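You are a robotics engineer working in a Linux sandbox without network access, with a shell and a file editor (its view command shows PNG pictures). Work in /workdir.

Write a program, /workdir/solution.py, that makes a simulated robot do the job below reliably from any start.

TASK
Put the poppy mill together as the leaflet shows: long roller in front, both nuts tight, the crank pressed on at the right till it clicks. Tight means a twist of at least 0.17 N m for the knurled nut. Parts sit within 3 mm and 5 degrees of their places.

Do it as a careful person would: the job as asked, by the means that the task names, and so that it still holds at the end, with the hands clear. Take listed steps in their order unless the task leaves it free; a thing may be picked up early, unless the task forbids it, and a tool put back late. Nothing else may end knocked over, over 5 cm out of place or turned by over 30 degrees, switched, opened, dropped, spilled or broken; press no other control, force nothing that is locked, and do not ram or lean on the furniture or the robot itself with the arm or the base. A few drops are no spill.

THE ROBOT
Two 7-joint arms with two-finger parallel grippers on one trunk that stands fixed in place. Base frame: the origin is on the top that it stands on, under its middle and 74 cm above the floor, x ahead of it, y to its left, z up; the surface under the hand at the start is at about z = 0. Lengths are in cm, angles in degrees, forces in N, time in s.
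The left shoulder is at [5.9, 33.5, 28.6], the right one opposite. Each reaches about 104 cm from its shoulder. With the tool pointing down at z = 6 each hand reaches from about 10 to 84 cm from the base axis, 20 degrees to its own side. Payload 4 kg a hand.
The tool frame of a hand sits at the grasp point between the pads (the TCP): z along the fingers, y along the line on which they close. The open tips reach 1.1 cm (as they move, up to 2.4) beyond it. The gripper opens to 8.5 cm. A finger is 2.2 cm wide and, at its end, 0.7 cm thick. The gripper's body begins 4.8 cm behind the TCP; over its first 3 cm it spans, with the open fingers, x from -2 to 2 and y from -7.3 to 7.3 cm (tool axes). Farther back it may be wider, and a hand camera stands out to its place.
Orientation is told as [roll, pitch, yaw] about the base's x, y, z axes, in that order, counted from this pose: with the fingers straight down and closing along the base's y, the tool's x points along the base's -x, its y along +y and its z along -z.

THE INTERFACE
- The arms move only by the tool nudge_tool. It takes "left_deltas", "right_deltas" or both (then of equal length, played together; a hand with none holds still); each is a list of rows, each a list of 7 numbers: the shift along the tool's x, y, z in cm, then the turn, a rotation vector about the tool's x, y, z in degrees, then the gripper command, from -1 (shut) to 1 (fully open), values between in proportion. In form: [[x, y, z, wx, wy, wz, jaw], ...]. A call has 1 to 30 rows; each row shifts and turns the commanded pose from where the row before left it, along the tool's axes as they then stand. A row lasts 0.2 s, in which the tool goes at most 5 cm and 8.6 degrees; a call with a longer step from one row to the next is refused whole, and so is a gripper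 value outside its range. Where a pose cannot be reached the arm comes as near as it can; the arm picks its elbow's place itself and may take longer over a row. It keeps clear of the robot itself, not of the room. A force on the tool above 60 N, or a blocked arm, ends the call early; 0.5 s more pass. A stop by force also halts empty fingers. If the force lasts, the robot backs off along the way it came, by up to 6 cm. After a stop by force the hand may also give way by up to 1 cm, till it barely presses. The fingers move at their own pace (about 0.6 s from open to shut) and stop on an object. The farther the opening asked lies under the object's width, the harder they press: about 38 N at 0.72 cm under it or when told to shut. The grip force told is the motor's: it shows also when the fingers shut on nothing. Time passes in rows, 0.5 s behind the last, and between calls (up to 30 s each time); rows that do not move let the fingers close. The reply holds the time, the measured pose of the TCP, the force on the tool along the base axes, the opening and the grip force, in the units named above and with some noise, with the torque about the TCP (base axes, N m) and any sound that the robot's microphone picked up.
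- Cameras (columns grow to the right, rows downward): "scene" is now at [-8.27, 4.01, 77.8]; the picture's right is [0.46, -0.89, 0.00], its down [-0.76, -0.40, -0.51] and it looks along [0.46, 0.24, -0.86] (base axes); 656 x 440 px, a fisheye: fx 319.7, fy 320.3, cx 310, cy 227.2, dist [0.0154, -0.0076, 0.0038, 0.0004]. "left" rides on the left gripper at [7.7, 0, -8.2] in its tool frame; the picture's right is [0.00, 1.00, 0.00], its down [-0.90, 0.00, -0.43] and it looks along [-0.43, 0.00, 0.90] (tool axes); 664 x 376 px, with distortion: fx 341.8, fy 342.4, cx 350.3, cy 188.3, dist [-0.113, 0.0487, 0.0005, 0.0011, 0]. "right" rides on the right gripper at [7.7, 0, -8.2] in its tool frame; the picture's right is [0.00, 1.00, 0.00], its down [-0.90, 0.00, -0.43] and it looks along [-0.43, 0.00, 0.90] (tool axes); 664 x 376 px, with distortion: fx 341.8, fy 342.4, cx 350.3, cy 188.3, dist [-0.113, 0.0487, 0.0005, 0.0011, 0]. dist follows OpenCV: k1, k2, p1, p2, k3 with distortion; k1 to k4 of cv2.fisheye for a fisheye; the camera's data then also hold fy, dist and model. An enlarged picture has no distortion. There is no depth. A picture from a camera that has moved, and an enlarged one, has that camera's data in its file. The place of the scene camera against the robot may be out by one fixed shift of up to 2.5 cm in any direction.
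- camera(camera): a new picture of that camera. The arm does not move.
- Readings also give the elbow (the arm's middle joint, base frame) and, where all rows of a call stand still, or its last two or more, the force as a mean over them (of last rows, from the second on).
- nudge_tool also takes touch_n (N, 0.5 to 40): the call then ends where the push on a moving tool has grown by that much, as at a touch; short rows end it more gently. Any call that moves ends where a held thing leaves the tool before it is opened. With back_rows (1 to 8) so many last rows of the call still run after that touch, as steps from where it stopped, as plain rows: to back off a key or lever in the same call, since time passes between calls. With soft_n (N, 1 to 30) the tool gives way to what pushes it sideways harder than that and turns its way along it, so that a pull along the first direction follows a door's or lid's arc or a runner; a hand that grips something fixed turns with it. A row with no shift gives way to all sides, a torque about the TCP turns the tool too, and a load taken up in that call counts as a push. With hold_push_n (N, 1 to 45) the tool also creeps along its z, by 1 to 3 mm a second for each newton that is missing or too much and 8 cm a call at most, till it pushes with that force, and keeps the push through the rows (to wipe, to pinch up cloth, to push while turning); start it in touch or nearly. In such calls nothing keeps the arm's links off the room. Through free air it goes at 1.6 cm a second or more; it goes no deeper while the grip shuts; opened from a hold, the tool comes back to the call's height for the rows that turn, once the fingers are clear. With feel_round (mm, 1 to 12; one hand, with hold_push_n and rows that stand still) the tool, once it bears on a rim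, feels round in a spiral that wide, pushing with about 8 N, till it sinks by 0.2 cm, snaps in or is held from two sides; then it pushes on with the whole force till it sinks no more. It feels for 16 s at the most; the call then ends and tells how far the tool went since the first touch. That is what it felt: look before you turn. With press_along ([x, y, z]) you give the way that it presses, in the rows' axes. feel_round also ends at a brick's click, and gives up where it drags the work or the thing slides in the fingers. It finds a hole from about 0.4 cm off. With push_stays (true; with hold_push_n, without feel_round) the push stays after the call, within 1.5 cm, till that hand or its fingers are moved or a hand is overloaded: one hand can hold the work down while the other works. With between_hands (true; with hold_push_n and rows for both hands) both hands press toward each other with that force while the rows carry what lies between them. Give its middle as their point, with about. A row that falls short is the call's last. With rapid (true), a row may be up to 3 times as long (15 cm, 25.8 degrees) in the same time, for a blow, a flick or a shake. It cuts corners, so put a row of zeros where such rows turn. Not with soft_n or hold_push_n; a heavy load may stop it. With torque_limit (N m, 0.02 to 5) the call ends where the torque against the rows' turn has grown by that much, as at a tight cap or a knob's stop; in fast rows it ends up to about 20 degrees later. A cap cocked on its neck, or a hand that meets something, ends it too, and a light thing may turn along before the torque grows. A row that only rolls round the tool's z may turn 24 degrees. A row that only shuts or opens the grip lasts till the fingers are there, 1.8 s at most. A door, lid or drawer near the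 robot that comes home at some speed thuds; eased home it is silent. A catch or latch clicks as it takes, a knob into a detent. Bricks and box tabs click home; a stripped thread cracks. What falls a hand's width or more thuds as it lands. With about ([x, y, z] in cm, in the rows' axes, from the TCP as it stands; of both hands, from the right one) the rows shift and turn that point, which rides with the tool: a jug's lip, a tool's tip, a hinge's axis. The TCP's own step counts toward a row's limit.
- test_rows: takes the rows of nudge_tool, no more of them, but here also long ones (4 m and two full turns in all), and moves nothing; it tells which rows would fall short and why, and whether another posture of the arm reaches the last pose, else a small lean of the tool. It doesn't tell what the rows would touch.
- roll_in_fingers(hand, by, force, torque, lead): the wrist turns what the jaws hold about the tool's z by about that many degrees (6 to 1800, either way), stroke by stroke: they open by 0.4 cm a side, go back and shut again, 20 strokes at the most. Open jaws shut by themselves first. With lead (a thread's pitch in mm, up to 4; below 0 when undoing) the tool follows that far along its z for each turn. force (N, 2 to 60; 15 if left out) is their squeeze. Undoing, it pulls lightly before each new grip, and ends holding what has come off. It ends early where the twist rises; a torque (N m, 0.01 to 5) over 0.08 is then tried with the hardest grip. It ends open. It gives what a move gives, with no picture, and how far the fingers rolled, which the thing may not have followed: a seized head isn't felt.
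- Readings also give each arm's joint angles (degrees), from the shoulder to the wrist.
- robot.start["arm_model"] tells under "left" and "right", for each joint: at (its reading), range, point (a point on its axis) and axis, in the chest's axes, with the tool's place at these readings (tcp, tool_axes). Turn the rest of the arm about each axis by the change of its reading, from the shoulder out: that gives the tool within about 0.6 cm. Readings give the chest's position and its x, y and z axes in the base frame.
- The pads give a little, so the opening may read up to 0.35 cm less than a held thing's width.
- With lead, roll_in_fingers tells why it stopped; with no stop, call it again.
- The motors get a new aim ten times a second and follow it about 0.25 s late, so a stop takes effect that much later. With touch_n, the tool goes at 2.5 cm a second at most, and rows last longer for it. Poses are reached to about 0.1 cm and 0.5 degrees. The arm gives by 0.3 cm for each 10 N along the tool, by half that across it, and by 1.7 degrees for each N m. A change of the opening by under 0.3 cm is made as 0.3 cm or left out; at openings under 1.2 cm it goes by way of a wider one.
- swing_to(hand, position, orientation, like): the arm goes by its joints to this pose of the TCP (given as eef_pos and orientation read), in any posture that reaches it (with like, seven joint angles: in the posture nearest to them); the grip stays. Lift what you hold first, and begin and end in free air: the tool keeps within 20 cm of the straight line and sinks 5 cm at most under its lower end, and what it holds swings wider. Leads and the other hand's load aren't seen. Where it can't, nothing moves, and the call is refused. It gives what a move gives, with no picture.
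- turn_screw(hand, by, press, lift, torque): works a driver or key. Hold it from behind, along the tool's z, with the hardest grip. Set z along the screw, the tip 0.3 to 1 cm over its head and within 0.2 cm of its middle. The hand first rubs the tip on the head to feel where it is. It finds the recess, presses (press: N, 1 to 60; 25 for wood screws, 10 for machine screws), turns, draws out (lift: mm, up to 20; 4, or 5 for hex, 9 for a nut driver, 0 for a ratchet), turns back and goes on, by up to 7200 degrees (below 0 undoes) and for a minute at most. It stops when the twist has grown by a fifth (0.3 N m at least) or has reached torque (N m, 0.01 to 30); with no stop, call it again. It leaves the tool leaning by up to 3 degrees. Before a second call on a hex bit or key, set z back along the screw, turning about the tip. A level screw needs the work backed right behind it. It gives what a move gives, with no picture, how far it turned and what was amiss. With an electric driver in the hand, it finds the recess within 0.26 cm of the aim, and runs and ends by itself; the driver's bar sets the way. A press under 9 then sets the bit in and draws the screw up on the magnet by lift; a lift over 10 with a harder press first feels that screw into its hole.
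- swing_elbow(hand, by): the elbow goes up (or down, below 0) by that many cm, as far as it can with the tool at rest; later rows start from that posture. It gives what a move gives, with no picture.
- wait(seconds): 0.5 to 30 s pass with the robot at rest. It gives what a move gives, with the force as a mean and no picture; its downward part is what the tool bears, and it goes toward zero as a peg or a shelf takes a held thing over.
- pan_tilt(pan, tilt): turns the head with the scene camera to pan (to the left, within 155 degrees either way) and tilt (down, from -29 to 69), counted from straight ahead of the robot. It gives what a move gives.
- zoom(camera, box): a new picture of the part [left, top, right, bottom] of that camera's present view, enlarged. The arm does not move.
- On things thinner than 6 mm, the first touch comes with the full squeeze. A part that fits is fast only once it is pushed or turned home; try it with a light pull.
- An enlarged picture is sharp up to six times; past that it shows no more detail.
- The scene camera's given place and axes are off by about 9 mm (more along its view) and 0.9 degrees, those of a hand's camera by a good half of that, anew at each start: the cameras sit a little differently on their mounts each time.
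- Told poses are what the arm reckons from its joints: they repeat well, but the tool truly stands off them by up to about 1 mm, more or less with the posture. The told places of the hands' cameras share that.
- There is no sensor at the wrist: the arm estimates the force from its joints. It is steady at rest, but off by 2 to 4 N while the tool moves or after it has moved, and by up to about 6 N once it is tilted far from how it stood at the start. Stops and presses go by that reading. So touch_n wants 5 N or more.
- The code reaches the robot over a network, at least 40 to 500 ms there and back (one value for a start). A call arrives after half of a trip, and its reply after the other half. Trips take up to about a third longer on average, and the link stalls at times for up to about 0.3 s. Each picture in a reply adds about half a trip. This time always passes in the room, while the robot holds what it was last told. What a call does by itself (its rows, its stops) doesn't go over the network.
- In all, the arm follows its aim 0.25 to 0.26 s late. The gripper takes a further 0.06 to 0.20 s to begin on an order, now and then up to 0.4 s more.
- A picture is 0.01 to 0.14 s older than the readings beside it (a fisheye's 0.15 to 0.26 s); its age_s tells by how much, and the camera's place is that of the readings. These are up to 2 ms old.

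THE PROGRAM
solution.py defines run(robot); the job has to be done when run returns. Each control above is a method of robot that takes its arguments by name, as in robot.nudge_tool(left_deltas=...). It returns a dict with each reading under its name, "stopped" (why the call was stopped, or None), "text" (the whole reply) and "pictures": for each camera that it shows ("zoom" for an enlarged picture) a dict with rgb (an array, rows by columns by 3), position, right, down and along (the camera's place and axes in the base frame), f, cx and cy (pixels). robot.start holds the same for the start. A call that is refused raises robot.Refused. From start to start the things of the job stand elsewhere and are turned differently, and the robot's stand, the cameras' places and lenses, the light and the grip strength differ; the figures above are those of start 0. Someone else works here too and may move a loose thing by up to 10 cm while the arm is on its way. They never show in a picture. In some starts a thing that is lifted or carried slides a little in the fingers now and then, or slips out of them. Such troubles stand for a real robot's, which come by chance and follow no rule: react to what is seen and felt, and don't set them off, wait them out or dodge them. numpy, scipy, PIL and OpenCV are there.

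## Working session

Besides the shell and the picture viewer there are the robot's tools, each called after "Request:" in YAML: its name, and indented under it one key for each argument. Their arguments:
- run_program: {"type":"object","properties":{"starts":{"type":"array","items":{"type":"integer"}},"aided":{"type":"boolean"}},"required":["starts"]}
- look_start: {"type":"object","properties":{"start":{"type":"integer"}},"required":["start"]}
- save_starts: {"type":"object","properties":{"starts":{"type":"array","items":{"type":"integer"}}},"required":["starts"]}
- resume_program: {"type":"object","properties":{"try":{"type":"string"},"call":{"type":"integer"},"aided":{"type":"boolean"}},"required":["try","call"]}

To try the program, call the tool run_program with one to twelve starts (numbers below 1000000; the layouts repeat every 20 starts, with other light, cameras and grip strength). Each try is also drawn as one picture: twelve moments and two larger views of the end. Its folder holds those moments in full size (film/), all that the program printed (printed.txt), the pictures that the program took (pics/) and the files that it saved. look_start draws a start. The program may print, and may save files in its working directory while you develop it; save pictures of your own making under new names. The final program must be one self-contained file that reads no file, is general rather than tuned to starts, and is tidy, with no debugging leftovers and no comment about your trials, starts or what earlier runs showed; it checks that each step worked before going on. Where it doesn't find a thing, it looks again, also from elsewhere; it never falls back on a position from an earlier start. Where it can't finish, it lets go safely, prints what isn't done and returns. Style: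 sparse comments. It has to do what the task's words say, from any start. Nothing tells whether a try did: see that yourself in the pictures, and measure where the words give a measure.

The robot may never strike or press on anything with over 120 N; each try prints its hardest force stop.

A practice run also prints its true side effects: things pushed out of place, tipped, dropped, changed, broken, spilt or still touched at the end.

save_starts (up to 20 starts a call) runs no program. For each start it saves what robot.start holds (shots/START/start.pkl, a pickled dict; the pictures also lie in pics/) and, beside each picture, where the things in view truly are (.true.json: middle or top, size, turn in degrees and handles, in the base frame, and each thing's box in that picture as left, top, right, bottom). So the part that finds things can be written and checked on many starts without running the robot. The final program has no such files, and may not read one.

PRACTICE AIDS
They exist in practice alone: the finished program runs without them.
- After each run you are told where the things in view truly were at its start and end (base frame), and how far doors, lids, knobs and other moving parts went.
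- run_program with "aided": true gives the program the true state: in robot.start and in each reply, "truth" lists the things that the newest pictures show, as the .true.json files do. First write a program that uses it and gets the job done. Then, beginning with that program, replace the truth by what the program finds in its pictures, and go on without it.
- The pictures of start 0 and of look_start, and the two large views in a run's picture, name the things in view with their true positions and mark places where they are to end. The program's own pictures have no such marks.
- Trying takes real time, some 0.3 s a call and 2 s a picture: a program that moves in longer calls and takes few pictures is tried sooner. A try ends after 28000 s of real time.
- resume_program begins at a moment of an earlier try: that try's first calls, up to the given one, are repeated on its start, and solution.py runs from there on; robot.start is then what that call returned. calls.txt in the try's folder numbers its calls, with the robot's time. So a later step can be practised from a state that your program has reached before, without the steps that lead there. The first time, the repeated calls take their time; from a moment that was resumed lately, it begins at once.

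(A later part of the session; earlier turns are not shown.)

```bash
cd /workdir; cat src/e_bench.py
```

```text
# ---------------------------------------------------------------- knowing where things are

GRID = np.stack(np.meshgrid(np.arange(-10, 100, 2.0), np.arange(-74, 75, 2.0), [0.0]), -1).reshape(-1, 3)
TABLE = (0, 0, 1, 0)
FIXTURES = ["body", "leaflet", "rest"]
PLAIN, SURE, HINT = 0.64, 0.48, 0.2
FINE = (0.3, 0.15, 0.07, 0.04)
ROUGHLY, TUMBLED = (1, 1, 1, 0.01, 0.01, 8), (1.5, 1.5, 1.5, 15, 15, 15)


def around(name, T, margin):
    shape = PARTS[name].shape
    return (apply(T, shape.verts)[:, None] + margin * np.r_[np.eye(3), -np.eye(3)]).reshape(-1, 3)


def middle_of(name, T):
    return apply(T, PARTS[name].shape.middle)


def stub_score(looks, T, rollers):
    """How well the views show the long end of an axle on a roller with this pose."""
    barrels = [(PARTS["short roller"].shape, P) for P in rollers]
    return sum(match(view, AXLE_STUB, T, hiders + barrels).score for view, hiders in looks)


class Bench:
    """upset: parts that may lie in any way. trusted: parts whose place was seen from close by."""

    def __init__(self, robot):
        self.robot = robot
        self.arms = [Arm(robot, side) for side in ("left", "right")]
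        self.head = Camera("scene", [1.5] * 3 + [0.7] * 3)
        self.trunk = Shape(POST + [solid for arm in self.arms for solid in column(*arm.shoulder[:2])])
        self.places, self.hints, self.leads, self.fitted, self.walls = {}, {}, {}, [], []
        self.upset, self.trusted, self.lain = set(), set(), collections.defaultdict(list)
        self.random = np.random.default_rng(0)
        self.outline, self.bare, self.seen = np.array([[1, 0, -100.0]]), np.zeros(len(GRID), bool), np.zeros(len(GRID), bool)

    def things(self, *skip):
        return [(PARTS[n].shape, T) for n, T in self.places.items() if n not in skip] + [(self.trunk, np.eye(4))]

    def room(self, arm, *skip):
        others = [solid for other in self.arms if arm and other is not arm for solid in other.solids()]
        return Room(self.things(*skip) + others, [TABLE] + self.walls)

    def hiders(self, arm, *skip):
        held = [(PARTS[arm.held].shape, arm.T @ arm.hold)] if arm.held and arm.held not in skip else []
        between_pads = max(arm.opening - 0.25, 0) if arm.held else arm.opening
        return self.things(*skip) + held + [(hand_shape(round(between_pads, 1), 6), arm.T)]

    def inside(self, points):
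        """How far the points lie inside the table's edge."""
        return -np.max(points[:, :2] @ self.outline[:, :2].T + self.outline[:, 2], axis=1)

    def on_table(self, points):
        x, y, _ = np.abs(apply(inv(self.places.get("leaflet", at(-99))), points)).T
        return (self.inside(points) > 0.5) & ((x > 10) | (y > 21))

    # moving about

    def travel(self, arm, goal):
        legs = route(arm, goal, self.room(arm))
        if legs is None and arm.raise_elbow():
            legs = route(arm, goal, self.room(arm))
        if legs is None:
            arm.failed.append(goal)
            return False
        for leg in legs:
            self.mind_wall(arm, leg)
        return True

    def mind_wall(self, arm, path):
        """Follows a path; near the wall in short stretches, as the elbow may stray and have to be swung back."""
        wall, start = Room([], self.walls), 0
        near = [k + 1 for k, T in enumerate(path[:-1]) if wall.plane_gap(arm.posture(T)[0]) < 16]
        for end in near[::3] + [len(path)]:
            arm.follow(path[start:end])
            start = end
            if wall.plane_gap(arm.elbow) < 6.5:
                arm.raise_elbow()

    def park(self, arm):
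        """Takes a hand high up and outward, but not past the table's ends."""
        roll, body = np.clip(arm.posture(arm.T)[2], 70, 290), self.places.get("body", np.eye(4))
        for bearing in (45, 32, 20, 5, -10, -25):
            T = arm.pose_for([np.radians(arm.outward * bearing), 38, 72, *-Z, roll])
            abreast = apply(body, apply(inv(body), T[None, :3, 3]) * [0, 1, 0])
            if not arm.parked and (bearing < 0 or self.inside(abreast)[0] > 8) and self.travel(arm, T):
                arm.straighten()
                arm.parked = True

    def reach(self, arm, goal):
        for other in self.arms:
            if other is not arm:
                self.park(other)
        return self.travel(arm, goal)

    def move(self, arm, goal):
        if not self.reach(arm, goal):
            raise Trouble(f"the {arm.side} arm finds no clear way")

    def rise(self, arm):
        """Lifts a hand out of the head's sight and rolls it away from its stop."""
        tool = arm.T[:3, 2]
        roll = angle_about(tool, np.cross(arm.T[:3, 3] - WRIST * tool - arm.elbow, tool), arm.T[:3, 1])
        path = line(arm.T, arm.pose_for([arm.settings(arm.T)[0], 39, 78, *-Z, 70 if roll > 0 else 290]), 4)
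        arm.asked = 8.5
        if arm.can_follow(path):
            arm.follow(path)
            arm.straighten()

    def look_at(self, point, distance, arms, roll=None, unlike=()):
        """Brings a hand's camera to where it sees the point; tells which arm, if any."""
        options, room = [], self.room(None)
        for arm, lean, yaw in itertools.product(arms, (0, 20, -20, 40, -40), range(0, 360, 15)):
            lens = rot_z(yaw) @ rot_y(lean) @ DOWN @ arm.mount
            lens[:3, 3] = point - distance * lens[:3, 2]
            T = lens @ inv(arm.mount)
            _, _, its_roll, play = arm.posture(T)
            turn = abs(its_roll - roll) / 30 if roll else abs(its_roll - arm.posture(arm.T)[2]) / 150 + self.random.random()
            if play > 5 and all(lens[:3, 2] @ view.T[:3, 2] < 0.8 for view in unlike):
                options.append((abs(lean) / 20 + turn + 10 / play + apart(arm.T, T)[0] / 50, arm, T, lens[:3, 3]))
        tried = 0
        for _, arm, T, eye in sorted(options, key=lambda option: option[0]):
            near = point + 3 * unit(eye - point)
            blocked = any(shape.hides(apply(inv(P), eye), apply(inv(P), [near]))[0]
                          for shape, P in self.things() if np.linalg.norm(apply(P, shape.middle) - point) > 2)
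            if not blocked and room.whole_gap(arm, T) > 2.5:
                if self.reach(arm, T):
                    return arm
                tried += 1
                if tried == 4:
                    break
        return None

    def look_round(self, point, times, *skip):
        looks = []
        for _ in range(times):
            arm = self.look_at(point, 28, self.arms, unlike=[view for view, _ in looks])
            if arm:
                looks.append((arm.picture(), self.hiders(arm, *skip)))
        return looks

    # finding things

    def head_view(self):
        raw = self.robot.camera(camera="scene")["pictures"]["scene"]
        height, width = raw["rgb"].shape[:2]
        zooms = []
        for down, right in itertools.product((-0.3, 0.13), (-0.5, 0.5, 0)):
            middle = np.array([raw["cx"], raw["cy"]]) + raw["f"] * np.array([right * (0.83 + 0.4 * down), down])
            half = raw["f"] * (0.31 + 0.15 * down)
            corners = np.clip([*(middle - half), *(middle + half)], 0, [width, height] * 2)
            zooms.append(self.robot.zoom(camera="scene", box=[int(v) for v in corners])["pictures"]["zoom"])
        return View(mosaic(raw, zooms), self.head)

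    def note_table(self, view, others):
        uv = view.project(GRID)
        green = lookup(cv2.erode(view.chance("table"), np.ones((7, 7))), uv[None])[0] > 150
        visible = view.sees(GRID + 0.5 * Z, others)
        self.bare[visible] = green[visible]
        self.seen |= visible
        if view.camera is self.head and (green & visible).sum() > 50:
            self.outline = ConvexHull(GRID[green & visible, :2]).equations

    def note_wall(self):
        """The wall stands at the table's edge behind the mill."""
        corners = cv2.boxPoints(cv2.minAreaRect(GRID[self.inside(GRID) > -0.1, :2].astype(np.float32)))
        middles = (corners + np.roll(corners, 1, axis=0)) / 2
        normals = unit(middles - corners.mean(0))
        k = np.argmax(normals @ self.places["body"][:2, 0])
        self.walls = [(*-normals[k], 0, normals[k] @ middles[k])]

    def spot(self, view, name, others, spread=ON_TABLE):
        """Looks all over the head's picture for a thing that lies as it usually does."""
        kind = PARTS[name]
        score, T = find(view, kind, kind.lies[:kind.usual], self.on_table, others, spread)
        if score > (HINT if name == "leaflet" else SURE if name in FIXTURES or "roller" in name else PLAIN):
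            self.places[name] = T
        elif score > HINT:
            self.hints[name] = middle_of(name, T)
        return name in self.places

    def survey(self):
        self.places = {}
        for camera in [self.head] + [arm.camera for arm in self.arms]:
            camera.fix.T = np.eye(4)
        for arm in self.arms:
            self.rise(arm)
        for pan, tilt in ((0, 62), (35, 55), (-35, 55), (0, 45)):
            self.robot.pan_tilt(pan=pan, tilt=tilt)
            view, arms = self.head_view(), [solid for arm in self.arms for solid in arm.solids()]
            self.note_table(view, arms)
            if self.spot(view, "body", self.things() + arms, ROUGHLY):
                break
        else:
            raise Trouble("the mill's body is nowhere to be seen")
        self.spot(view, "leaflet", self.things() + arms, ROUGHLY)
        self.note_wall()
        self.align_head(view, arms, self.calibrate_hands())
        self.hunt()
        if "long roller" in self.places and "short roller" in self.places:
            self.tell_rollers_apart()
        return True

    def calibrate_hands(self):
        """Finds the hands' cameras on their mounts from the body and the pads; tells where the body truly is."""
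        shape, body = PARTS["body"].shape, None
        for arm in self.arms:
            terms, pad_terms = [], []
            rolls = (60, 120, 200, 280) if arm.posture(arm.T)[2] < 180 else (300, 240, 160, 80)
            for roll in rolls:
                known = self.places["body"] if body is None else body.T
                if not self.look_at(apply(known, (0, 0, 9)), 27, [arm], roll):
                    continue
                view, hiders = arm.picture(), self.hiders(arm, *self.places)
                if not terms:
                    score, T = find(view, PARTS["body"], [np.eye(4)], lambda p: np.linalg.norm(p - known[:3, 3], axis=1) < 8,
                                    hiders, (1, 1, 1, 1, 1, 8))
                    if score < 0.4:
                        continue
                    guess = Guess(at(*T[:2, 3]) @ rot_z(turn_of(T)[2]), (1, 1, 0.05, 0.01, 0.01, 8))
                    guess.T = T
                pads, sleeves = pad_shapes(arm.opening)
                terms.append((view, shape, guess, False, hiders))
                pad_terms.append((view, pads, Guess(np.eye(4), np.ones(6)), True, [(sleeves, view.tool)]))
                adjust(terms, [guess, arm.camera.fix], (0.5, 0.25, 0.12))
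            if len(terms) < 3:
                raise Trouble(f"the {arm.side} hand's camera doesn't get to see the mill")
            adjust(terms + pad_terms, [guess, arm.camera.fix], (0.1, 0.06, 0.04))
            if min(match(view, shape, guess.T, hiders).score for view, _, _, _, hiders in terms) < 0.45:
                raise Trouble(f"the {arm.side} hand's views of the mill don't agree")
            body = guess
        return at(*body.T[:2, 3]) @ rot_z(turn_of(body.T)[2])

    def align_head(self, view, arms, body):
        """Corrects the head's camera by the body's true place, finds the parts, and corrects it further by them."""
        change = body @ inv(self.places["body"])
        self.head.fix.T = inv(view.told) @ change @ view.T
        self.places = {name: change @ T for name, T in self.places.items()}
        self.note_table(view, arms)
        for name in list(PARTS)[2:]:
            self.spot(view, name, self.things() + arms, ROUGHLY)
        guesses = {name: Guess(T, ON_TABLE) for name, T in self.places.items()}
        for name, guess in guesses.items():
            guess.prior[2, 3] -= min((guess.T[2, 3] - lie[2, 3] for lie in PARTS[name].lies[:PARTS[name].usual]
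                                      if np.allclose(lie[2, :3], guess.T[2, :3], atol=0.1)), key=abs)
        terms = [(view, PARTS[n].shape, guess, False, self.things(n) + arms) for n, guess in guesses.items()]
        adjust(terms, [term[2] for term in terms[1:]] + [self.head.fix], (0.5, 0.3, 0.2, 0.12))
        self.places = {name: guess.T for name, guess in guesses.items()}
        self.seen[:], self.bare[:] = False, False
        self.note_table(view, self.things() + arms)
        self.note_wall()

    def tell_rollers_apart(self):
        """Finds which of the rollers' four ends has the long axle."""
        names = ["long roller", "short roller"]
        poses = [self.places[name] for name in names]
        looks = self.look_round((poses[0] + poses[1])[:3, 3] / 2, 2, *names)
        poses = [settle(looks, PARTS["short roller"].shape, T, ON_TABLE)[3] for T in poses]
        ends = [(k, T @ flip) for k, T in enumerate(poses) for flip in PARTS["short roller"].alike[:2]]
        k, T = max(ends, key=lambda end: stub_score(looks, end[1], poses))
        self.places.update({"long roller": T, "short roller": poses[1 - k]})

    def unseen_views(self):
        """Takes the hands' cameras to where the head's can't see, the likeliest places first."""
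        open_to_view = (~self.seen | ~self.bare) & (self.inside(GRID) > 2) & (GRID[:, 0] > 4)
        for shape, T in self.things():
            open_to_view &= cKDTree(apply(T, shape.cloud[shape.cloud[:, 2] < 27])[:, :2]).query(GRID[:, :2])[0] > 1.5
        worth = open_to_view * np.exp(-np.linalg.norm(GRID - self.places["body"][:3, 3], axis=1) / 25)
        groups = cKDTree(GRID).query_ball_point(GRID, 7)
        for _ in range(16):
            if not worth.any():
                return
            best = np.argmax([worth[group].sum() * (worth[k] > 0) for k, group in enumerate(groups)])
            worth[np.linalg.norm(GRID - GRID[best], axis=1) < 3] = 0
            arm = self.look_at(GRID[best] + Z, 30, self.arms)
            if not arm:
                worth[groups[best]] *= 0.2
                continue
            view = arm.picture()
            worth[view.sees(GRID + Z, self.hiders(arm))] *= 0.05
            self.note_table(view, self.hiders(arm))
            yield arm, view

    def missing(self):
        return [name for name in PARTS if name not in self.places and name not in FIXTURES]

    def lose(self, name, *poses):
        """Forgets a part's place, and keeps the poses near which it may be."""
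        known = [self.places.pop(name)] if name in self.places else []
        self.leads[name] = [*poses, *known]

    def lies_of(self, name):
        kind = PARTS[name]
        return kind.lies if name in self.upset or "roller" in name else kind.lies[:kind.usual]

    def is_known(self, name, T):
        """Whether a like part is known to be in this very place."""
        return any(min(apart(T, P)[0], np.linalg.norm(middle_of(name, T) - middle_of(other, P))) < 1.5
                   for other, P in self.places.items() if PARTS[other].colour == PARTS[name].colour)

    def candidates(self, looks, name, point):
        """Poses that a part near the point may have, fitted to all the views; if upset, also askew or on things."""
        def reach(p):
            return (np.linalg.norm(p[:, :2] - point[:2], axis=1) < 18) & self.on_table(p)

        def fitted(poses, *leeway):
            fits = sorted((settle(looks, kind.shape, T, *leeway) for T in poses), key=lambda fit: -fit[0])
            return [fit for fit in fits if self.on_table(middle_of(name, fit[3])[None])[0] and not self.is_known(name, fit[3])]

        kind, leads = PARTS[name], self.leads.get(name, [])
        lying = fitted([T for (view, hiders), lie in itertools.product(looks, self.lies_of(name))
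                        for T in search(view, kind, [lie], reach, hiders, 3)] + leads, ON_TABLE)
        if name not in self.upset or any(score > PLAIN and share > 0.5 for _, score, share, _ in lying):
            return lying
        things, starts = Room(self.things(), []).tree, leads + [fit[3] for fit in lying[:6]]
        for (view, hiders), height in itertools.product(looks, (0.5 * kind.shape.radius, 5, 9.5, 14, 21)):
            def area(p):
                return reach(p) & (things.query(p + height * Z)[0] < kind.shape.radius + 2)

            found = search(view, kind, [shifted(T, height * Z) for T in kind.slants], area, hiders[-1:], 6, 20)
            starts += [settle([(view, hiders[-1:])], kind.shape, T, TUMBLED, 1.5)[3] for T in found]
        askew = fitted(starts, TUMBLED, 2.5)
        return lying + askew + fitted([fit[3] @ S for fit in askew[:4] for S in (np.eye(4), rot_z(180))], TUMBLED)

    def seek(self, name, point):
        """Looks at a place from several sides for a part, and again if it turns up at the pictures' edge."""
        for _ in range(2):
            looks = self.look_round(point, 3 if name in self.upset else 2)
            fits = self.candidates(looks, name, point) if looks else []
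            _, score, share, T = max(fits, key=lambda fit: fit[0], default=(0, 0, 0, None))
            if score < 0.4:
                return False
            before, point = point, middle_of(name, T)
            if np.linalg.norm(point - before) < 4 or share > 0.8 and score > 0.62:
                break
        if score > SURE and share > 0.25:
            if name == "long roller":
                T = max((T, T @ rot_z(180)), key=lambda P: stub_score(looks, P, [P]))
            self.places[name] = T
            self.trusted.add(name)
        return name in self.places

    def hunt(self):
        """Follows up the hints for the parts that have no place, then searches what is hidden from the head."""
        for name in self.missing():
            if name in self.hints:
                self.seek(name, self.hints.pop(name))
            if name not in self.places and self.leads.get(name):
                point = middle_of(name, self.leads[name][0])
                below = Room(self.things(), []).points
                below = below[(np.linalg.norm(below[:, :2] - point[:2], axis=1) < 2) & (below[:, 2] < point[2]), 2]
                self.seek(name, np.r_[point[:2], np.max(below, initial=0) + 1])
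        views = self.unseen_views()
        while self.missing() and (look := next(views, None)):
            hiders = self.hiders(look[0])
            for name in self.missing():
                score, T = find(look[1], PARTS[name], self.lies_of(name), self.on_table, hiders)
                if score > 0.35:
                    self.seek(name, middle_of(name, T))
        self.upset.update(self.missing())

    def find_again(self):
        for arm in self.arms:
            self.park(arm)
        view, arms = self.head_view(), [solid for arm in self.arms for solid in arm.solids()]
        for name, T in list(self.places.items()):
            score, share, _ = match(view, PARTS[name].shape, T, self.things(name) + arms)
            if name not in self.fitted + ["body", "leaflet"] and share > 0.6 and score < 0.3:
                self.lose(name)
        if "rest" not in self.places and not self.spot(view, "rest", self.things() + arms) and "rest" in self.leads:
            self.places["rest"] = self.leads["rest"][0]
        for name in self.missing():
            score, T = find(view, PARTS[name], self.lies_of(name), self.on_table, self.things() + arms)
            if score > 0.35:
                self.hints[name] = middle_of(name, T)
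        self.seen[:] = False
        self.note_table(view, self.things() + arms)
        self.hunt()

    def inspect(self, arm, name):
        """Makes sure of a part's place from close by."""
        T, shape, hiders = self.places[name], PARTS[name].shape, self.hiders(arm, name)
        view = arm.picture(around(name, T, 1.5))
        guess = Guess(T, (1, 1, 0.05, 0.3, 0.3, 8))
        adjust([(view, shape, guess, False, hiders)], [guess], (0.5,) + FINE)
        score, share, _ = match(view, shape, guess.T, hiders)
        as_known = name in self.trusted and apart(T, guess.T)[0] < 0.4
        if score < (0.36 if as_known else 0.52) or share < 0.2:
            self.lose(name)
            raise Trouble(f"the {name} isn't where it was")
        self.places[name] = guess.T
```

```bash
cd /workdir; cat src/f_handle.py
```

```text
# ---------------------------------------------------------------- taking and placing

BACK, PUSH = 8.0, 8.0
HELD, HELD_SQUARELY = (0.3, 0.06, 0.3, 1, 5, 1), (0.3, 0.003, 0.3, 0.03, 5, 0.03)
PUT, PUT_LEVEL = (0.3, 0.3, 0.3, 3, 3, 3), (0.3, 0.3, 0.01, 0.05, 0.05, 3)
ANCHORS = {"body": (0.07, 0.07, 0.04, 0.05, 0.05, 0.15), "hopper": (0.15, 0.15, 0.03, 0.05, 0.05, 1)}
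Way = collections.namedtuple("Way", "cost poses")
Plan = collections.namedtuple("Plan", "name cost arm grip width opening poses way")


def strain(arm, T):
    """How awkward tool poses are, and the hand's roll in them. Poses like those that failed count as more so."""
    _, wrist, roll, play = arm.posture(T)
    cost = tilt_of(T) / 20 + 8 / np.maximum(play, 1) + np.linalg.norm(wrist - arm.shoulder, axis=-1) / 60
    cost += np.maximum(-arm.posture(at(z=10) @ T)[3], 0) / 10
    doubt = sum(np.exp(-np.sum((T - F) ** 2 * [1.4, 1.4, 1.4, 0.01], (-2, -1))) for F in arm.failed)
    return np.where((play > 1) & (tilt_of(T) < 92) & (doubt < 2.5), cost + 2 * doubt, np.inf), roll


def clears_table(tools, widths):
    clear = np.zeros(tools.shape[:-2], bool)
    for width in set(widths):
        rows = tools[..., widths == width, 2, :]
        clear[..., widths == width] = np.min(rows[..., :3] @ hand_shape(round(width, 1)).corners.T, -1) + rows[..., 3] > 0.1
    return clear


def grasp_strain(arm, T, grips):
    """How awkward each grip is on a part with this pose, and the hand's roll in it."""
    tools, (cost, roll) = T @ grips.poses, np.full((2, len(grips.poses)), np.inf)
    k = (tilt_of(tools) < 70) & clears_table(tools, grips.widths)
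    cost[k], roll[k] = strain(arm, tools[k])
    cost[k] = np.maximum(cost[k], strain(arm, tools[k] @ at(z=-BACK))[0]) + grips.costs[k]
    return cost, roll


def squeeze_cost(gap):
    return np.inf if gap < 0.1 else 4 * max(0, 0.7 - gap)


def through(poses):
    return poses[:1] + [T for A, B in zip(poses, poses[1:]) for T in line(A, B)]


def measure(view, shape, T, held, hiders, at_first, spread):
    """Fits a shape closely, with one leeway at first and then another; tells the score and the pose."""
    guess = Guess(T, at_first)
    adjust([(view, shape, guess, held, hiders)], [guess], FINE[:2])
    guess.spread = np.array(spread)
    adjust([(view, shape, guess, held, hiders)], [guess], FINE[2:])
    return match(view, shape, view.tool @ guess.T if held else guess.T, hiders).score, guess.T


def lowered(place, height, short_by=(0,)):
    return [Way(2.5 * gap, [shifted(place, height * Z), shifted(place, gap * Z)]) for gap in short_by]


class Planner(Bench):
    def pick_cost(self, arm, T, width, room, own):
        """What it costs to close in on a grip, and how wide to open for it."""
        lifted = shifted(T, 3 * Z)
        if min(room.arm_gap(arm, T), room.arm_gap(arm, T @ at(z=-BACK))) < 1 or room.hand_gap(lifted, width) < 0.1:
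            return np.inf, 0
        best = (np.inf, 0)
        for extra in (2.2, 1.5, 0.9):
            opening = min(width + extra, 8.5)
            cost = (2.2 - extra) / 2
            for back in (0, 1.5, 3, 5, BACK):
                if cost < best[0]:
                    P = T @ at(z=-back)
                    near = 2 * box_gap(apply(inv(P), own), hand_boxes(opening))
                    cost = max(cost, squeeze_cost(min(room.hand_gap(P, opening), near + 0.05)))
            best = min(best, (cost, opening))
        return best

    def place_cost(self, arm, tools, width, room):
        if min(room.arm_gap(arm, T) for T in tools) < 1 or arm.posture(at(z=10) @ tools[0])[3] < -10:
            return np.inf
        leaving = [(tools[-1] @ at(z=-back), min(width + 0.6, 8.5)) for back in (0, 1.5, 3, 5)]
        gap = FAR
        for T, opening in leaving + [(T, width) for T in through(tools)]:
            if gap >= 0.1:
                gap = min(gap, room.hand_gap(T, opening))
        return squeeze_cost(gap) / 2

    def choose(self, name, ways, upright=False, ignore=(), here=None):
        """The best arm, grip and way for a part. A way is a list of the part's poses that ends at its place."""
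        kind, room = PARTS[name], self.room(None, name, *ignore)
        clutter = Room(self.things(name, "body", *self.fitted, *ignore), self.walls)
        ways = [way for way in ways if min(clutter.gap(apply(T, kind.shape.cloud[::2])) for T in through(way.poses)) > 0.4]
        if not ways:
            return None
        holder = next((arm for arm in self.arms if arm.held == name), None)
        grips, widths = (inv(holder.hold)[None], np.array([holder.opening])) if holder else kind.grips[:2]
        here = holder.T @ holder.hold if holder else self.places[name] if here is None else here
        options = []
        for arm in [holder] if holder else self.arms:
            start, roll = (np.zeros(1), arm.posture(arm.T[None])[2]) if holder else grasp_strain(arm, here, kind.grips)
            usable = np.flatnonzero(np.isfinite(start))
            for w, way in enumerate(ways):
                first, last = ((way.poses[k] @ kind.alike)[:, None] @ grips[usable] for k in (0, -1))
                s, u = np.nonzero((tilt_of(last) < (4 if upright else 92)) & clears_table(last, widths[usable]))
                (finish, end_roll), g = strain(arm, last[s, u]), usable[u]
                total = np.maximum(finish, strain(arm, first[s, u])[0]) + np.abs(end_roll - roll[g]) / 200 + start[g] + way.cost
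                options += [(total[k], self.arms.index(arm), w, s[k], g[k]) for k in np.argsort(total)[:1000] if total[k] < np.inf]
        own, picks, puts, best, least = apply(here, kind.shape.cloud), {}, {}, None, np.inf
        for cost, a, w, s, g in sorted(options):
            if cost >= least - 0.2 or len(puts) > 1500:
                break
            arm, grip, width = self.arms[a], grips[g], widths[g]
            if (a, g) not in picks:
                picks[a, g] = (0, width) if holder else self.pick_cost(arm, here @ grip, width, room, own)
            if cost + picks[a, g][0] >= least:
                continue
            poses = [T @ kind.alike[s] for T in ways[w].poses]
            key = (a, w, (np.round(poses[-1] @ grip, 2) + 0.0).tobytes())
            if key not in puts:
                puts[key] = self.place_cost(arm, [T @ grip for T in poses], width, room)
            if cost + picks[a, g][0] + puts[key] < least:
                least = cost + picks[a, g][0] + puts[key]
                best = Plan(name, least, arm, grip, width, picks[a, g][1], poses, ways[w])
        return best

    def free_spots(self, name, near, shun):
        """Bare places on the table, within easy reach and away from the work and from all that is tall."""
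        points = np.vstack([apply(T, shape.cloud) for shape, T in self.things(name)])
        low, tall = points[points[:, 2] < 27], points[points[:, 2] > 9]
        taken = np.vstack([low, apply(self.places["body"], [(-15, 0, 0), (-20, 0, 0), (-7, -13, 0), (4, -13, 0)]), *shun])
        clear = np.minimum(cKDTree(taken[:, :2]).query(GRID[:, :2])[0], self.inside(GRID) - 2) - PARTS[name].shape.radius
        reach = np.min([np.abs(np.linalg.norm(GRID[:, :2] - arm.shoulder[:2], axis=1) - 43) for arm in self.arms], axis=0)
        cost = np.maximum(8 - clear, 0) + np.maximum(22 - cKDTree(tall[:, :2]).query(GRID[:, :2])[0], 0) / 3 + reach / 3
        cost += (np.linalg.norm(GRID - near, axis=1) + np.linalg.norm(GRID - self.places["body"][:3, 3], axis=1)) / 20
        cost += np.where(clear > 2, 3 * ~self.seen, np.inf)
        spots = []
        while len(spots) < 4 and np.isfinite(cost.min()):
            spots.append(GRID[np.argmin(cost)])
            cost[np.linalg.norm(GRID - spots[-1], axis=1) < 12] = np.inf
        return spots

    def resting_ways(self, name, near, shun=()):
        """Ways to lay a part on the free spots, other than it has lain before: a list for each lie."""
        spots, groups = self.free_spots(name, near, shun), []
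        for lie in PARTS[name].on_table:
            yaws = range(0, 360 // PARTS[name].turns, 30) if abs(lie[2, 2]) > 0.99 else range(0, 360, 30)
            rests = [(rank, at(*spot) @ rot_z(yaw) @ lie) for rank, spot in enumerate(spots) for yaw in yaws]
            groups.append([Way(0.4 * rank, [shifted(T, 3 * Z), T]) for rank, T in rests
                           if all(max(apart(T, P)) > 5 for P in self.lain[name])])
        return groups

    def plan_aside(self, name, near, shun=()):
        return next(filter(None, (self.choose(name, ways) for ways in self.resting_ways(name, near, shun))), None)

    def effort_left(self, name, groups, ways, upright):
        """For each way of laying a part down, what it then takes to bring it home, counting further changes of grip."""
        kind, rests, left = PARTS[name], sum(groups, []), []
        for k, group in enumerate(groups):
            for way in group:
                onward = k < kind.usual and self.choose(name, ways, upright, here=way.poses[-1])
                left.append(onward.cost if onward else 6 if kind.is_tipped(way.poses[-1]) else np.inf)
        holds = np.full((len(rests), 2, kind.grips.family.max() + 1), np.inf)
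        for (k, way), (a, arm) in itertools.product(enumerate(rests), enumerate(self.arms)):
            np.minimum.at(holds[k, a], kind.grips.family, grasp_strain(arm, way.poses[-1], kind.grips)[0] + way.cost)
        for _ in range(3):
            left = np.minimum(left, 4 + np.min(holds + np.min(holds.T + left, axis=2).T, axis=(1, 2)))
        return [Way(way.cost + 2.5 * effort, way.poses) for way, effort in zip(rests, left) if effort < np.inf]

    def plan_regrasp(self, name, ways, upright):
        """A plan that lays a part down where it can be taken in a better way."""
        groups = self.resting_ways(name, middle_of(name, self.places[name]))
        if not any(self.choose(name, group) for group in groups):
            return None
        rests = self.effort_left(name, groups, ways, upright)
        while plan := self.choose(name, rests):
            there, better = plan.way.poses[-1], [way for way in rests if way.cost < plan.way.cost - 9]
            if PARTS[name].is_tipped(there) or self.choose(name, ways, upright, here=there) or self.choose(name, better, here=there):
                return plan
            rests = [way for way in rests if way is not plan.way]
        return None

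    def plan_clearing(self, name, ways, upright):
        """A plan that puts aside the loose part that keeps this one from being taken or placed, if any does."""
        loose = [n for n in self.places if n not in FIXTURES + self.fitted + [name]]
        plan = self.choose(name, ways, upright, loose) if loose else None
        if plan is None:
            return None
        poses = through(plan.poses)
        tools = [T @ plan.grip for T in poses + [self.places[name]]]

        def gap(other):
            room = Room([(PARTS[other].shape, self.places[other])], [])
            return min([room.hand_gap(T, plan.opening) for T in tools] + [room.arm_gap(plan.arm, T) for T in tools]
                       + [room.gap(apply(T, PARTS[name].shape.cloud[::2])) for T in poses])

        shun = [apply(T, [(0, y, -z) for y in (-5, 5) for z in (0, 8, 16)]) for T in tools]
        blockers = [other for other in sorted(loose, key=gap) if gap(other) < 1]
        return next(filter(None, (self.plan_aside(n, middle_of(n, self.places[n]), shun) for n in blockers)), None)

    def open_ways(self, name):
        """The bearings along which a part on the table can slide to where it has more room, the best first."""
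        own, others = apply(self.places[name], PARTS[name].shape.cloud[::2]), Room(self.things(name), self.walls)
        footprints, rooms = cKDTree(others.points[(others.points[:, 2] > -1) & (others.points[:, 2] < 27), :2]), {}
        for turn in range(0, 360, 15):
            slid = [own + apply(rot_z(turn), (length, 0, 0)) for length in np.linspace(0, PUSH, 9)]
            if min(map(others.gap, slid)) > min(others.gap(own) - 0.2, 1) and self.inside(slid[-1]).min() > 5:
                rooms[turn] = footprints.query(slid[-1][:, :2])[0].mean() - footprints.query(own[:, :2])[0].mean()
        return [turn for turn in sorted(rooms, key=rooms.get, reverse=True) if rooms[turn] > 1 and own[:, 2].min() < 0.5]

    def pushes(self, name):
        """Clear ways for the shut fingers to push a part: the arm, and the tool above, behind and after the push."""
        own, room = apply(self.places[name], PARTS[name].shape.cloud), self.room(None, name)
        x, y, z = middle_of(name, self.places[name])
        for turn, lean, roll, arm in itertools.product(self.open_ways(name), (0, 20, -20, 40), range(0, 360, 90), self.arms):
            T = at(x, y, 0.4 + z / 3) @ rot_z(turn) @ rot_y(-lean) @ DOWN @ rot_z(roll) @ at(z=-tip_reach(SHUT))
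            way = apply(rot_z(turn), (1, 0, 0))
            while min(box_gap(apply(inv(T @ at(z=-back)), own), hand_boxes(SHUT)) for back in (0, 3, 6)) < 0.5:
                T = shifted(T, -0.5 * way)
            tools = [T @ at(z=-BACK), T, shifted(T, PUSH * way)]
            if strain(arm, np.array(tools))[0].max() < np.inf and all(
                    room.hand_gap(P, SHUT) > 0.3 and room.arm_gap(arm, P) > 1 for P in through(tools)):
                yield arm, tools


class Handler(Planner):
    def lifts(self, name):
        """The shifts that bring a part clear of where it lies."""
        body = self.places["body"]
        x, y, z = apply(inv(body), self.places[name][:3, 3])
        if name == "scuttle" and -14 < x < 1 and abs(y) < 2 and z < FLOOR + 1:
            return [0.6 * Z, 0.6 * Z - (x + 15) * body[:3, 0]]
        if name == "crank" and np.hypot(x + SLOT_X, z - AXLE_Z) < 1 and -AXLE_END < y < 0:
            return [-3 * body[:3, 1]]
        cloud, room = apply(self.places[name], PARTS[name].shape.cloud), self.room(None, name)
        roof = cKDTree(self.trunk.cloud[self.trunk.cloud[:, 2] < 12, :2])
        if roof.query(cloud[:, :2])[0].min() < 0.6:
            for length, turn in itertools.product(range(2, 12, 2), range(0, 360, 30)):
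                aside = apply(rot_z(turn), (length, 0, 0))
                if roof.query((cloud + aside)[:, :2])[0].min() > 1.5 and room.gap(cloud + aside + 1.5 * Z) > 1:
                    return [0.5 * Z, 0.5 * Z + aside, 3 * Z + aside]
        return [3 * Z]

    def take(self, plan, lift=True):
        """Picks a part up; tells whether it lay as the plan had it."""
        name, arm, expected = plan.name, plan.arm, self.places[plan.name]
        arm.asked = plan.opening
        if not self.reach(arm, expected @ plan.grip @ at(z=-BACK)):
            return False
        self.inspect(arm, name)
        distance, angle = apart(expected, self.places[name])
        if distance > 0.6 or angle > 8:
            return False
        T = self.places[name] @ plan.grip
        lifted = [shifted(T, by) for by in self.lifts(name) if lift]
        if not arm.can_follow(through([arm.T, T] + lifted)):
            arm.failed.append(T)
            return False
        arm.way_out = [T @ at(z=-BACK)]
        arm.go(T @ at(z=-4.5))
        if arm.feel(T, 10) > 0.25:
            self.lose(name)
            raise Trouble(f"the fingers met something on their way to the {name}")
        arm.set_jaws(SHUT)
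        if not max(-0.45, 0.05 - plan.width) < arm.opening - plan.width < 0.35:
            arm.set_jaws(plan.opening)
            self.lose(name)
            raise Trouble(f"the fingers didn't close on the {name}")
        arm.held, arm.hold, arm.way_out = name, inv(plan.grip), lifted[::-1]
        self.lose(name)
        self.upset.add(name)
        self.back_out(arm)
        return True

    def sight(self, arm, also=()):
        """Measures how the part sits in the hand, in a picture that takes in some other points too."""
        name, shape = arm.held, PARTS[arm.held].shape
        view = arm.picture(np.vstack([around(name, arm.T @ arm.hold, 1), *also]))
        hiders, best, pads = self.hiders(arm, name), (0.0, None), at(z=tip_reach(arm.opening) - 0.5)
        for slide, swing, at_first in itertools.product((0, 0.6), (0, 12, -12, 25, -25), (HELD, HELD_SQUARELY)):
            start = pads @ pose((0, 0, slide), (0, swing, 0)) @ inv(pads) @ arm.hold
            score, hold = measure(view, shape, start, True, hiders, at_first, HELD)
            if score > best[0] + 0.03:
                best = (score, hold)
            if best[0] > 0.75:
                break
        if best[0] < 0.35:
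            raise Trouble(f"the {name} doesn't sit in the fingers as it was taken")
        arm.hold = best[1]
        return view

    def locate(self, arm, view, anchor):
        """Where this hand's camera sees a thing whose place is already known well."""
        guess = Guess(self.places[anchor], ANCHORS[anchor])
        adjust([(view, PARTS[anchor].shape, guess, False, self.hiders(arm, anchor))], [guess], FINE[1:])
        return guess.T

    def let_go(self, arm):
        room, width = self.room(arm), arm.opening
        roomy = (extra for extra in (2, 1.2)
                 if min(room.hand_gap(arm.T @ at(z=-back), min(width + extra, 8.5)) for back in (0, 2, 4)) > 0.25)
        self.places[arm.held], arm.held = arm.T @ arm.hold, None
        arm.set_jaws(min(width + next(roomy, 0.7), 8.5))
        self.withdraw(arm)

    def withdraw(self, arm):
        room, T, arm.way_out = self.room(arm), arm.T, []
        for back in np.arange(1, 17):
            further = arm.T @ at(z=-back)
            if arm.posture(further)[3] < 0 or back > 3 and room.whole_gap(arm, further) < 0.1:
                break
            T = further
            if back >= 6 and room.whole_gap(arm, T) > 2.3:
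                break
        arm.go(T, 1.2)

    def back_out(self, arm):
        while arm.way_out:
            arm.go(arm.way_out.pop(), 0.8)

    def check(self, arm, name, anchor, poses):
        """Measures a part that should have one of these poses; tells its pose against the anchor."""
        shape, hiders = PARTS[name].shape, self.hiders(arm, name)
        view = arm.picture(np.vstack([around(name, T, 3) for T in poses]))
        fits = (measure(view, shape, T, False, hiders, at_first, PUT) for T in poses for at_first in (PUT, PUT_LEVEL))
        score, T = max(fits, key=lambda fit: fit[0])
        if score < 0.35:
            self.lose(name, poses[len(poses) // 2])
            raise Trouble(f"the {name} isn't to be seen where it was put")
        found = inv(self.locate(arm, view, anchor)) @ T
        self.places[name] = self.places[anchor] @ found
        return found

    def lay_down(self, plan):
        name, arm = plan.name, plan.arm
        self.move(arm, plan.poses[0] @ inv(arm.hold))
        with contextlib.suppress(Trouble):
            self.sight(arm)
        above, down = (T @ inv(arm.hold) for T in plan.poses)
        arm.go(above)
        arm.way_out = [above]
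        arm.feel(shifted(down, -0.2 * Z), 6)
        self.let_go(arm)
        self.places[name] = plan.poses[-1]
        self.trusted.add(name)
        self.lain[name].append(plan.way.poses[-1])
        if PARTS[name].is_tipped(plan.way.poses[-1]):
            self.lose(name)
        else:
            self.inspect(arm, name)

    def push_clear(self, name):
        """Pushes a part toward the open table, if there is a way to."""
        for arm, (above, behind, end) in itertools.islice(self.pushes(name), 6):
            arm.asked = SHUT
            if self.reach(arm, above) and arm.can_follow(through([above, behind, end])):
                arm.set_jaws(SHUT)
                arm.way_out = [above]
                if arm.feel(behind, 8) < 0.3:
                    arm.feel(end, 12)
                    self.places[name] = shifted(self.places[name], (arm.T - behind)[:3, 3])
                    arm.go(shifted(arm.T, (behind - end)[:3, 3] / PUSH))
                self.upset.add(name)
                return self.withdraw(arm)

    def make_way(self, name, ways, upright):
        """Moves what keeps a part from going its way, or lays the part itself down anew."""
        plan = (self.plan_clearing(name, ways, upright) or self.plan_regrasp(name, ways, upright)
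                or self.plan_clearing(name, sum(self.resting_ways(name, middle_of(name, self.places[name])), []), False))
        if plan is None:
            self.push_clear(name)
            self.lose(name)
            raise Trouble(f"neither hand could get hold of the {name} where it lay")
        if self.take(plan):
            self.lay_down(plan)

    def put_away(self, arm):
        """Lays what a hand holds on a free spot, or else sets it down right where it is."""
        name = arm.held
        for _ in range(4):
            plan = self.plan_aside(name, arm.T[:3, 3] * [1, 1, 0])
            if plan and self.reach(arm, plan.poses[0] @ inv(arm.hold)):
                return self.lay_down(plan)
        arm.feel(shifted(arm.T, -arm.T[2, 3] * Z), 6)
        arm.failed.append(arm.T)
        self.let_go(arm)
        self.lose(name)

    def free_hands(self):
        """Backs both hands out and puts down what they hold."""
        for arm in self.arms:
            if arm.slipped:
                self.lose(arm.held, arm.T @ arm.hold, *self.leads[arm.held])
                arm.held, arm.slipped = None, False
                arm.set_jaws(SHUT)
                self.withdraw(arm)
            self.back_out(arm)
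            if arm.held:
                self.put_away(arm)
```

```bash
cd /workdir; cat src/g_job.py src/h_run.py; cat dev/mk.sh; cat dev/sim2.py
```

```text
# ---------------------------------------------------------------- the leaflet's steps

def scuttle_ways():
    return [Way(lift / 8 + (15 - start) / 2, [at(x, 0, FLOOR + z) for x, z in (
        (-start, lift), (-2, lift), (-2, 0.25), (SCUTTLE_X, 0.25), (SCUTTLE_X, 0))])
        for lift in (0.8, 2.2, 3.7) for start in (15, 13.5)]


def crank_pose(swing, y=CRANK_SEAT):
    return at(-SLOT_X, -y, AXLE_Z) @ rot_y(90 + swing) @ rot_x(90)


def crank_ways():
    return [Way(abs(swing) / 60, [crank_pose(swing, AXLE_END + 1.2), crank_pose(swing)]) for swing in range(-90, 91, 15)]


def lowering(title, names, place, height, short_by=(0,), anchor="body"):
    return Step(title, names, anchor, place, lowered(place, height, short_by))


Step = collections.namedtuple("Step", "title names anchor place ways")
SIDES = (("left", STUD_Y), ("right", -STUD_Y))
ASIDES = ((0, 0), (0, 0), (0, 0.11), (0, -0.11), (0.11, 0), (-0.11, 0), (0.06, 0.22), (-0.06, -0.22))
STEPS = [
    Step("scuttle", ["scuttle"], "body", at(SCUTTLE_X, 0, FLOOR), scuttle_ways()),
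    lowering("long roller", ["long roller"], at(-SLOT_X, 0, AXLE_Z), 5.2),
    lowering("short roller", ["short roller"], at(SLOT_X, 0, AXLE_Z), 5.2, (0, 0.3, 0.6, 1, 1.5, 2, 2.6)),
    *[lowering(f"{side} keeper", ["keeper 1", "keeper 2"], at(0, y, KEEPER_Z), 6.5) for side, y in SIDES],
    *[Step(f"{side} nut", ["nut 1", "nut 2"], "body", at(0, y, NUT_Z), lowered(at(0, y, STUD_TOP - 0.1), 1.2))
      for side, y in SIDES],
    Step("crank", ["crank"], "body", crank_pose(0), crank_ways()),
    lowering("hopper", ["hopper"], at(z=LEDGE_Z), 4.5),
    lowering("cover", ["cover"], at(z=HOPPER_TOP - COVER_LIP), 4, anchor="hopper"),
]


def misplacement(name, T, place):
    """By how many cm and degrees a part is off its place; a round one may have any turn about its axis."""
    off = inv(place) @ T
    if "roller" in name or "nut" in name or name == "crank":
        k = 1 if "roller" in name else 2
        along = abs(off[k, k]) if name == "short roller" else off[k, k]
        return np.linalg.norm(off[:3, 3]), np.degrees(np.arccos(np.clip(along, -1, 1)))
    return np.linalg.norm(off[:3, 3]), min(apart(S, off)[1] for S in PARTS[name].alike)


def in_place(name, T, place):
    distance, angle = misplacement(name, T, place)
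    return distance < 0.27 and angle < 4.5


class Job(Handler):
    clicked = False

    def persist(self, title, action, tries):
        """Tries an action, each time with the hands free, till it tells that it has worked."""
        for _ in range(tries):
            try:
                self.free_hands()
                if action():
                    return
            except (Trouble, self.robot.Refused) as trouble:
                print(f"{title}: {trouble}")
        raise Trouble(f"no success with the {title}")

    def fit(self, step):
        self.persist(step.title, lambda: self.attempt(step), 20)

    def stand_clear(self):
        for arm in self.arms:
            self.park(arm)
        return True

    def finish(self):
        """Leaves the hands empty and clear of the work."""
        with contextlib.suppress(Trouble):
            self.persist("last moves", self.stand_clear, 6)

    def attempt(self, step):
        """Fits a part, or else does what has to come first; tells whether it is in place."""
        if self.missing():
            self.find_again()
        anchor = self.places[step.anchor]
        names = sorted((name for name in step.names if name in self.places and name not in self.fitted),
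                       key=lambda name: apart(self.places[name], anchor @ step.place)[0])
        if not names:
            raise Trouble("the part is nowhere to be seen")
        name, found = names[0], inv(anchor) @ self.places[names[0]]
        distance, angle = misplacement(name, found, step.place)
        if "nut" in name and distance < 0.9 and angle < 6:
            plan = self.choose(name, lowered(self.places[name], 0), True)
            if plan is None or not self.take(plan, lift=False):
                return False
            found = self.tighten(plan.arm, name, step.place)
        elif not in_place(name, found, step.place) or name == "crank" and not self.clicked:
            ways, upright = [Way(way.cost, [anchor @ T for T in way.poses]) for way in step.ways], "nut" in name
            plan = next(filter(None, (self.choose(name, ways, upright) for name in names)), None)
            if plan is None:
                self.make_way(name, ways, upright)
                return False
            if not self.take(plan):
                return False
            name = plan.name
            found = self.put_in(step, name, plan.arm, [inv(anchor) @ T for T in plan.poses])
        if not in_place(name, found, step.place) and (arm := self.look_at(middle_of(name, self.places[name]), 27, self.arms)):
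            found = self.check(arm, name, step.anchor, [self.places[name]])
        if not in_place(name, found, step.place):
            raise Trouble("the {} sits {:.1f} cm and {:.0f} degrees off its place".format(name, *misplacement(name, found, step.place)))
        if name == "crank" and not self.clicked:
            raise Trouble("the crank hasn't clicked")
        self.fitted.append(name)
        return True

    def aim(self, step, arm, poses):
        """Brings the held part to the start of its way in; tells the tool's poses along that way."""
        anchor = self.places[step.anchor]
        self.move(arm, anchor @ poses[0] @ inv(arm.hold))
        view = self.sight(arm, [(anchor @ poses[1])[:3, 3] + 2.5 * np.r_[np.eye(3), -np.eye(3)]])
        seen, room = self.locate(arm, view, step.anchor), self.room(None)
        tools = [seen @ T @ inv(arm.hold) for T in poses]
        gap = min(room.hand_gap(anchor @ inv(seen) @ T, arm.opening) for T in through(tools))
        if gap < 0.02 or not arm.can_follow(through(tools)):
            arm.failed.append(tools[0])
            raise Trouble(f"the {arm.held} has slid in the fingers and has to be taken anew")
        arm.go(tools[0])
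        return tools

    def put_in(self, step, name, arm, poses):
        """Takes the held part along its way in and lets go; tells where it then is against the anchor."""
        if name == "cover":
            # Its play and the hopper's would add up, so it is centred on the body once its lip is in.
            centre = (inv(self.places["hopper"]) @ self.places["body"] @ at(z=LEDGE_Z))[:3, 3] * [1, 1, 0]
            poses = [poses[0], shifted(poses[-1], 0.2 * Z), shifted(poses[-1], centre)]
        insert = self.start_nut if "nut" in name else self.press_on if name == "crank" else self.slide_in
        for aside in ASIDES if insert == self.slide_in else [(0, 0)] * 3:
            tools = self.aim(step, arm, [at(*aside) @ T for T in poses])
            arm.way_out, self.leads[name] = tools[:1], [self.places[step.anchor] @ poses[-1]]
            if insert(arm, tools):
                break
            self.back_out(arm)
        else:
            arm.failed.append(tools[0])
            raise Trouble(f"the {name} doesn't go home")
        if "nut" in name:
            return self.tighten(arm, name, step.place)
        self.let_go(arm)
        if name == "crank":
            self.robot.wait(seconds=4)
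            if not self.clicked:
                self.check_crank(arm)
                self.push_home(arm)
            return self.check_crank(arm)
        lands = shifted(poses[-1], Z * (step.place[2, 3] - poses[-1][2, 3]))
        return self.check(arm, name, step.anchor, [self.places[step.anchor] @ lands])

    def slide_in(self, arm, tools):
        for T in tools[1:-1]:
            if arm.feel(T, 12, 0.15) > 0.3:
                return False
            arm.way_out.append(T)
        return arm.feel(shifted(tools[-1], -0.1 * Z), 12, 0.15) < 0.42

    def start_nut(self, arm, tools):
        """Sets the nut on the stud's end; tells whether it sits there squarely."""
        if np.linalg.norm(arm.hold[:2, 3]) > 0.4 or tilt_of(arm.hold) > 4.5:
            raise Trouble("the nut sits askew in the fingers")
        aimed, short = tools[-1] @ arm.hold, arm.feel(shifted(tools[-1], -0.6 * Z), 6, 0.1)
        for _ in range(2):
            if short > 0.7:
                arm.go(shifted(tools[-1], 0.6 * Z))
                short = arm.feel(shifted(tools[-1], -0.6 * Z), 6, 0.1)
        self.sight(arm)
        off, angle = misplacement("nut", arm.T @ arm.hold, shifted(aimed, (short - 0.6) * Z))
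        return 0.3 < short < 0.9 and off < 0.17 and angle < 3

    def tighten(self, arm, name, place):
        """Runs the nut down, looking after every two turns how far it has come."""
        self.places[name], arm.held = arm.T @ arm.hold, None
        arm.way_out = [shifted(arm.T, 4 * Z)]
        arm.roll(240, TIGHT)
        torque, stops = TIGHT, 0
        for _ in range(9):
            found = self.check(arm, name, "body", [self.places[name]])
            left = found[2, 3] - NUT_Z
            if stops == 2 or not in_place(name, shifted(found, -left * Z), place):
                break
            grasp = apply(self.places[name], (0, 0, 0.35 + tip_reach(2.45)))
            arm.go(at(*grasp) @ rot_z(turn_of(arm.T @ inv(DOWN))[2]) @ DOWN)
            if arm.roll(120 if stops else np.clip(360 * left / PITCH, 360, 720), torque):
                stops += 1
            elif left < 0.05:
                torque = max(0.2, torque - 0.03)
        self.withdraw(arm)
        if stops < 2:
            raise Trouble("the nut doesn't come tight")
        return found

    def press_on(self, arm, tools):
        way = unit(tools[-1][:3, 3] - tools[0][:3, 3])
        if arm.feel(shifted(tools[-1], 0.3 * way), 8, 0.1) > 1.1:
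            return False
        self.clicked = arm.press(way, (14, 19, 24))
        arm.hold = inv(arm.T) @ tools[-1] @ arm.hold
        return True

    def check_crank(self, arm):
        outs = (0,) if self.clicked else (0.3, 0.8, 1.3)
        poses = [crank_pose(swing, CRANK_SEAT + out) for swing in range(-90, 91, 10) for out in outs]
        return self.check(arm, "crank", "body", [self.places["body"] @ T for T in poses])

    def push_home(self, arm):
        """Pushes on the crank's hub with the shut fingers."""
        body, T = self.places["body"], arm.T.copy()
        way = body[:3, 1]
        x, _, z = way @ T[:3, :3]
        T[:3, 3] = apply(body @ crank_pose(0), (0, 0, 2.19)) - T[:3, :3] @ [1.1 * x, 0, tip_reach(SHUT) - 0.8 * (1 - z)]
        arm.set_jaws(SHUT)
        self.move(arm, shifted(T, -2.6 * way))
        arm.way_out = [arm.T]
        if 0.2 < arm.feel(shifted(T, 0.6 * way), 8, 0.1) < 2.3:
            self.clicked = arm.press(way, (20, 26, 32, 38, 44))
        self.back_out(arm)
        self.withdraw(arm)


def run(robot):
    job = Job(robot)
    try:
        job.persist("survey", job.survey, 3)
        for step in STEPS:
            job.fit(step)
    except Exception as error:
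        print(f"Stopped: {error!r}")
    job.finish()
    left = [step.title for step in STEPS[len(job.fitted):]]
    print(f"Not fitted: {', '.join(left)}." if left else "The poppy mill is put together.")
#!/bin/bash
# usage: mk.sh UPTO [RESUME] [extra file]
cd /workdir
(cat src/*.py dev/hooks.py; echo "UPTO, RESUME = ${1:-None}, '${2}'"; cat dev/main.py $3) > solution.py
python3 -c "import ast;ast.parse(open('solution.py').read())"
exec(open('/workdir/dev/sim.py').read())
import signal
# one part dropped in a random lie at a random spot
class TO(Exception): pass
def alarm(*a): raise TO
signal.signal(signal.SIGALRM,alarm)
def case(seed):
    rng=np.random.default_rng(seed); k=int(rng.integers(1,20)); i=int(rng.integers(10))
    job=layout(k)
    for step in STEPS[:i]:
        name=[n for n in step.names if n not in job.fitted][0]
        job.places[name]=job.places[step.anchor]@(step.place); job.fitted.append(name)
    step=STEPS[i]; names=[n for n in step.names if n not in job.fitted]; name=names[0]; kind=PARTS[name]
    for n in names[1:]: job.fitted.append(n); job.places[n]=job.places['body']@STEPS[i+1].place
    a,b=middle_of(name,job.places[name]),job.places['body'][:3,3]
    room=Room(job.things(name),job.walls); LI=[L for L in kind.on_table if not any(L is t for t in kind.tipped)]; li=int(rng.integers(len(LI)))
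    while True:
        p=(a+(b-a)*rng.random()+rng.normal(0,7,3))*[1,1,0]
        T=at(*p)@rot_z(rng.uniform(0,360))@LI[li]
        if job.inside(p[None])[0]>4 and room.gap(apply(T,kind.shape.cloud))>.4 and np.linalg.norm(p-b)>8: break
    job.places[name]=T; job.upset.add(name)
    return job,step,name,k,li,p
if __name__=='__main__' and sys.argv[0].endswith('sim2.py'):
  for seed in (range(int(sys.argv[1]),int(sys.argv[2])) if len(sys.argv)==3 else map(int,sys.argv[1].split(','))):
    job,step,name,k,li,p=case(seed); EV.clear(); t=time.time(); ok=False; signal.alarm(150)
    try:
        for _ in range(10):
            try:
                job.free_hands()
                if ok:=job.attempt(step): break
            except Trouble as e:
                print('!',e)
                if 'neither' in str(e) and 'pushed' not in EV[-2:]: break
    except TO: print('TIMEOUT')
    signal.alarm(0)
    builtins.print(seed,'OK ' if ok else 'BAD','L',k,name,'lie',li,p[:2].round(),f'{time.time()-t:.0f}s',' | '.join(EV),flush=True)
```

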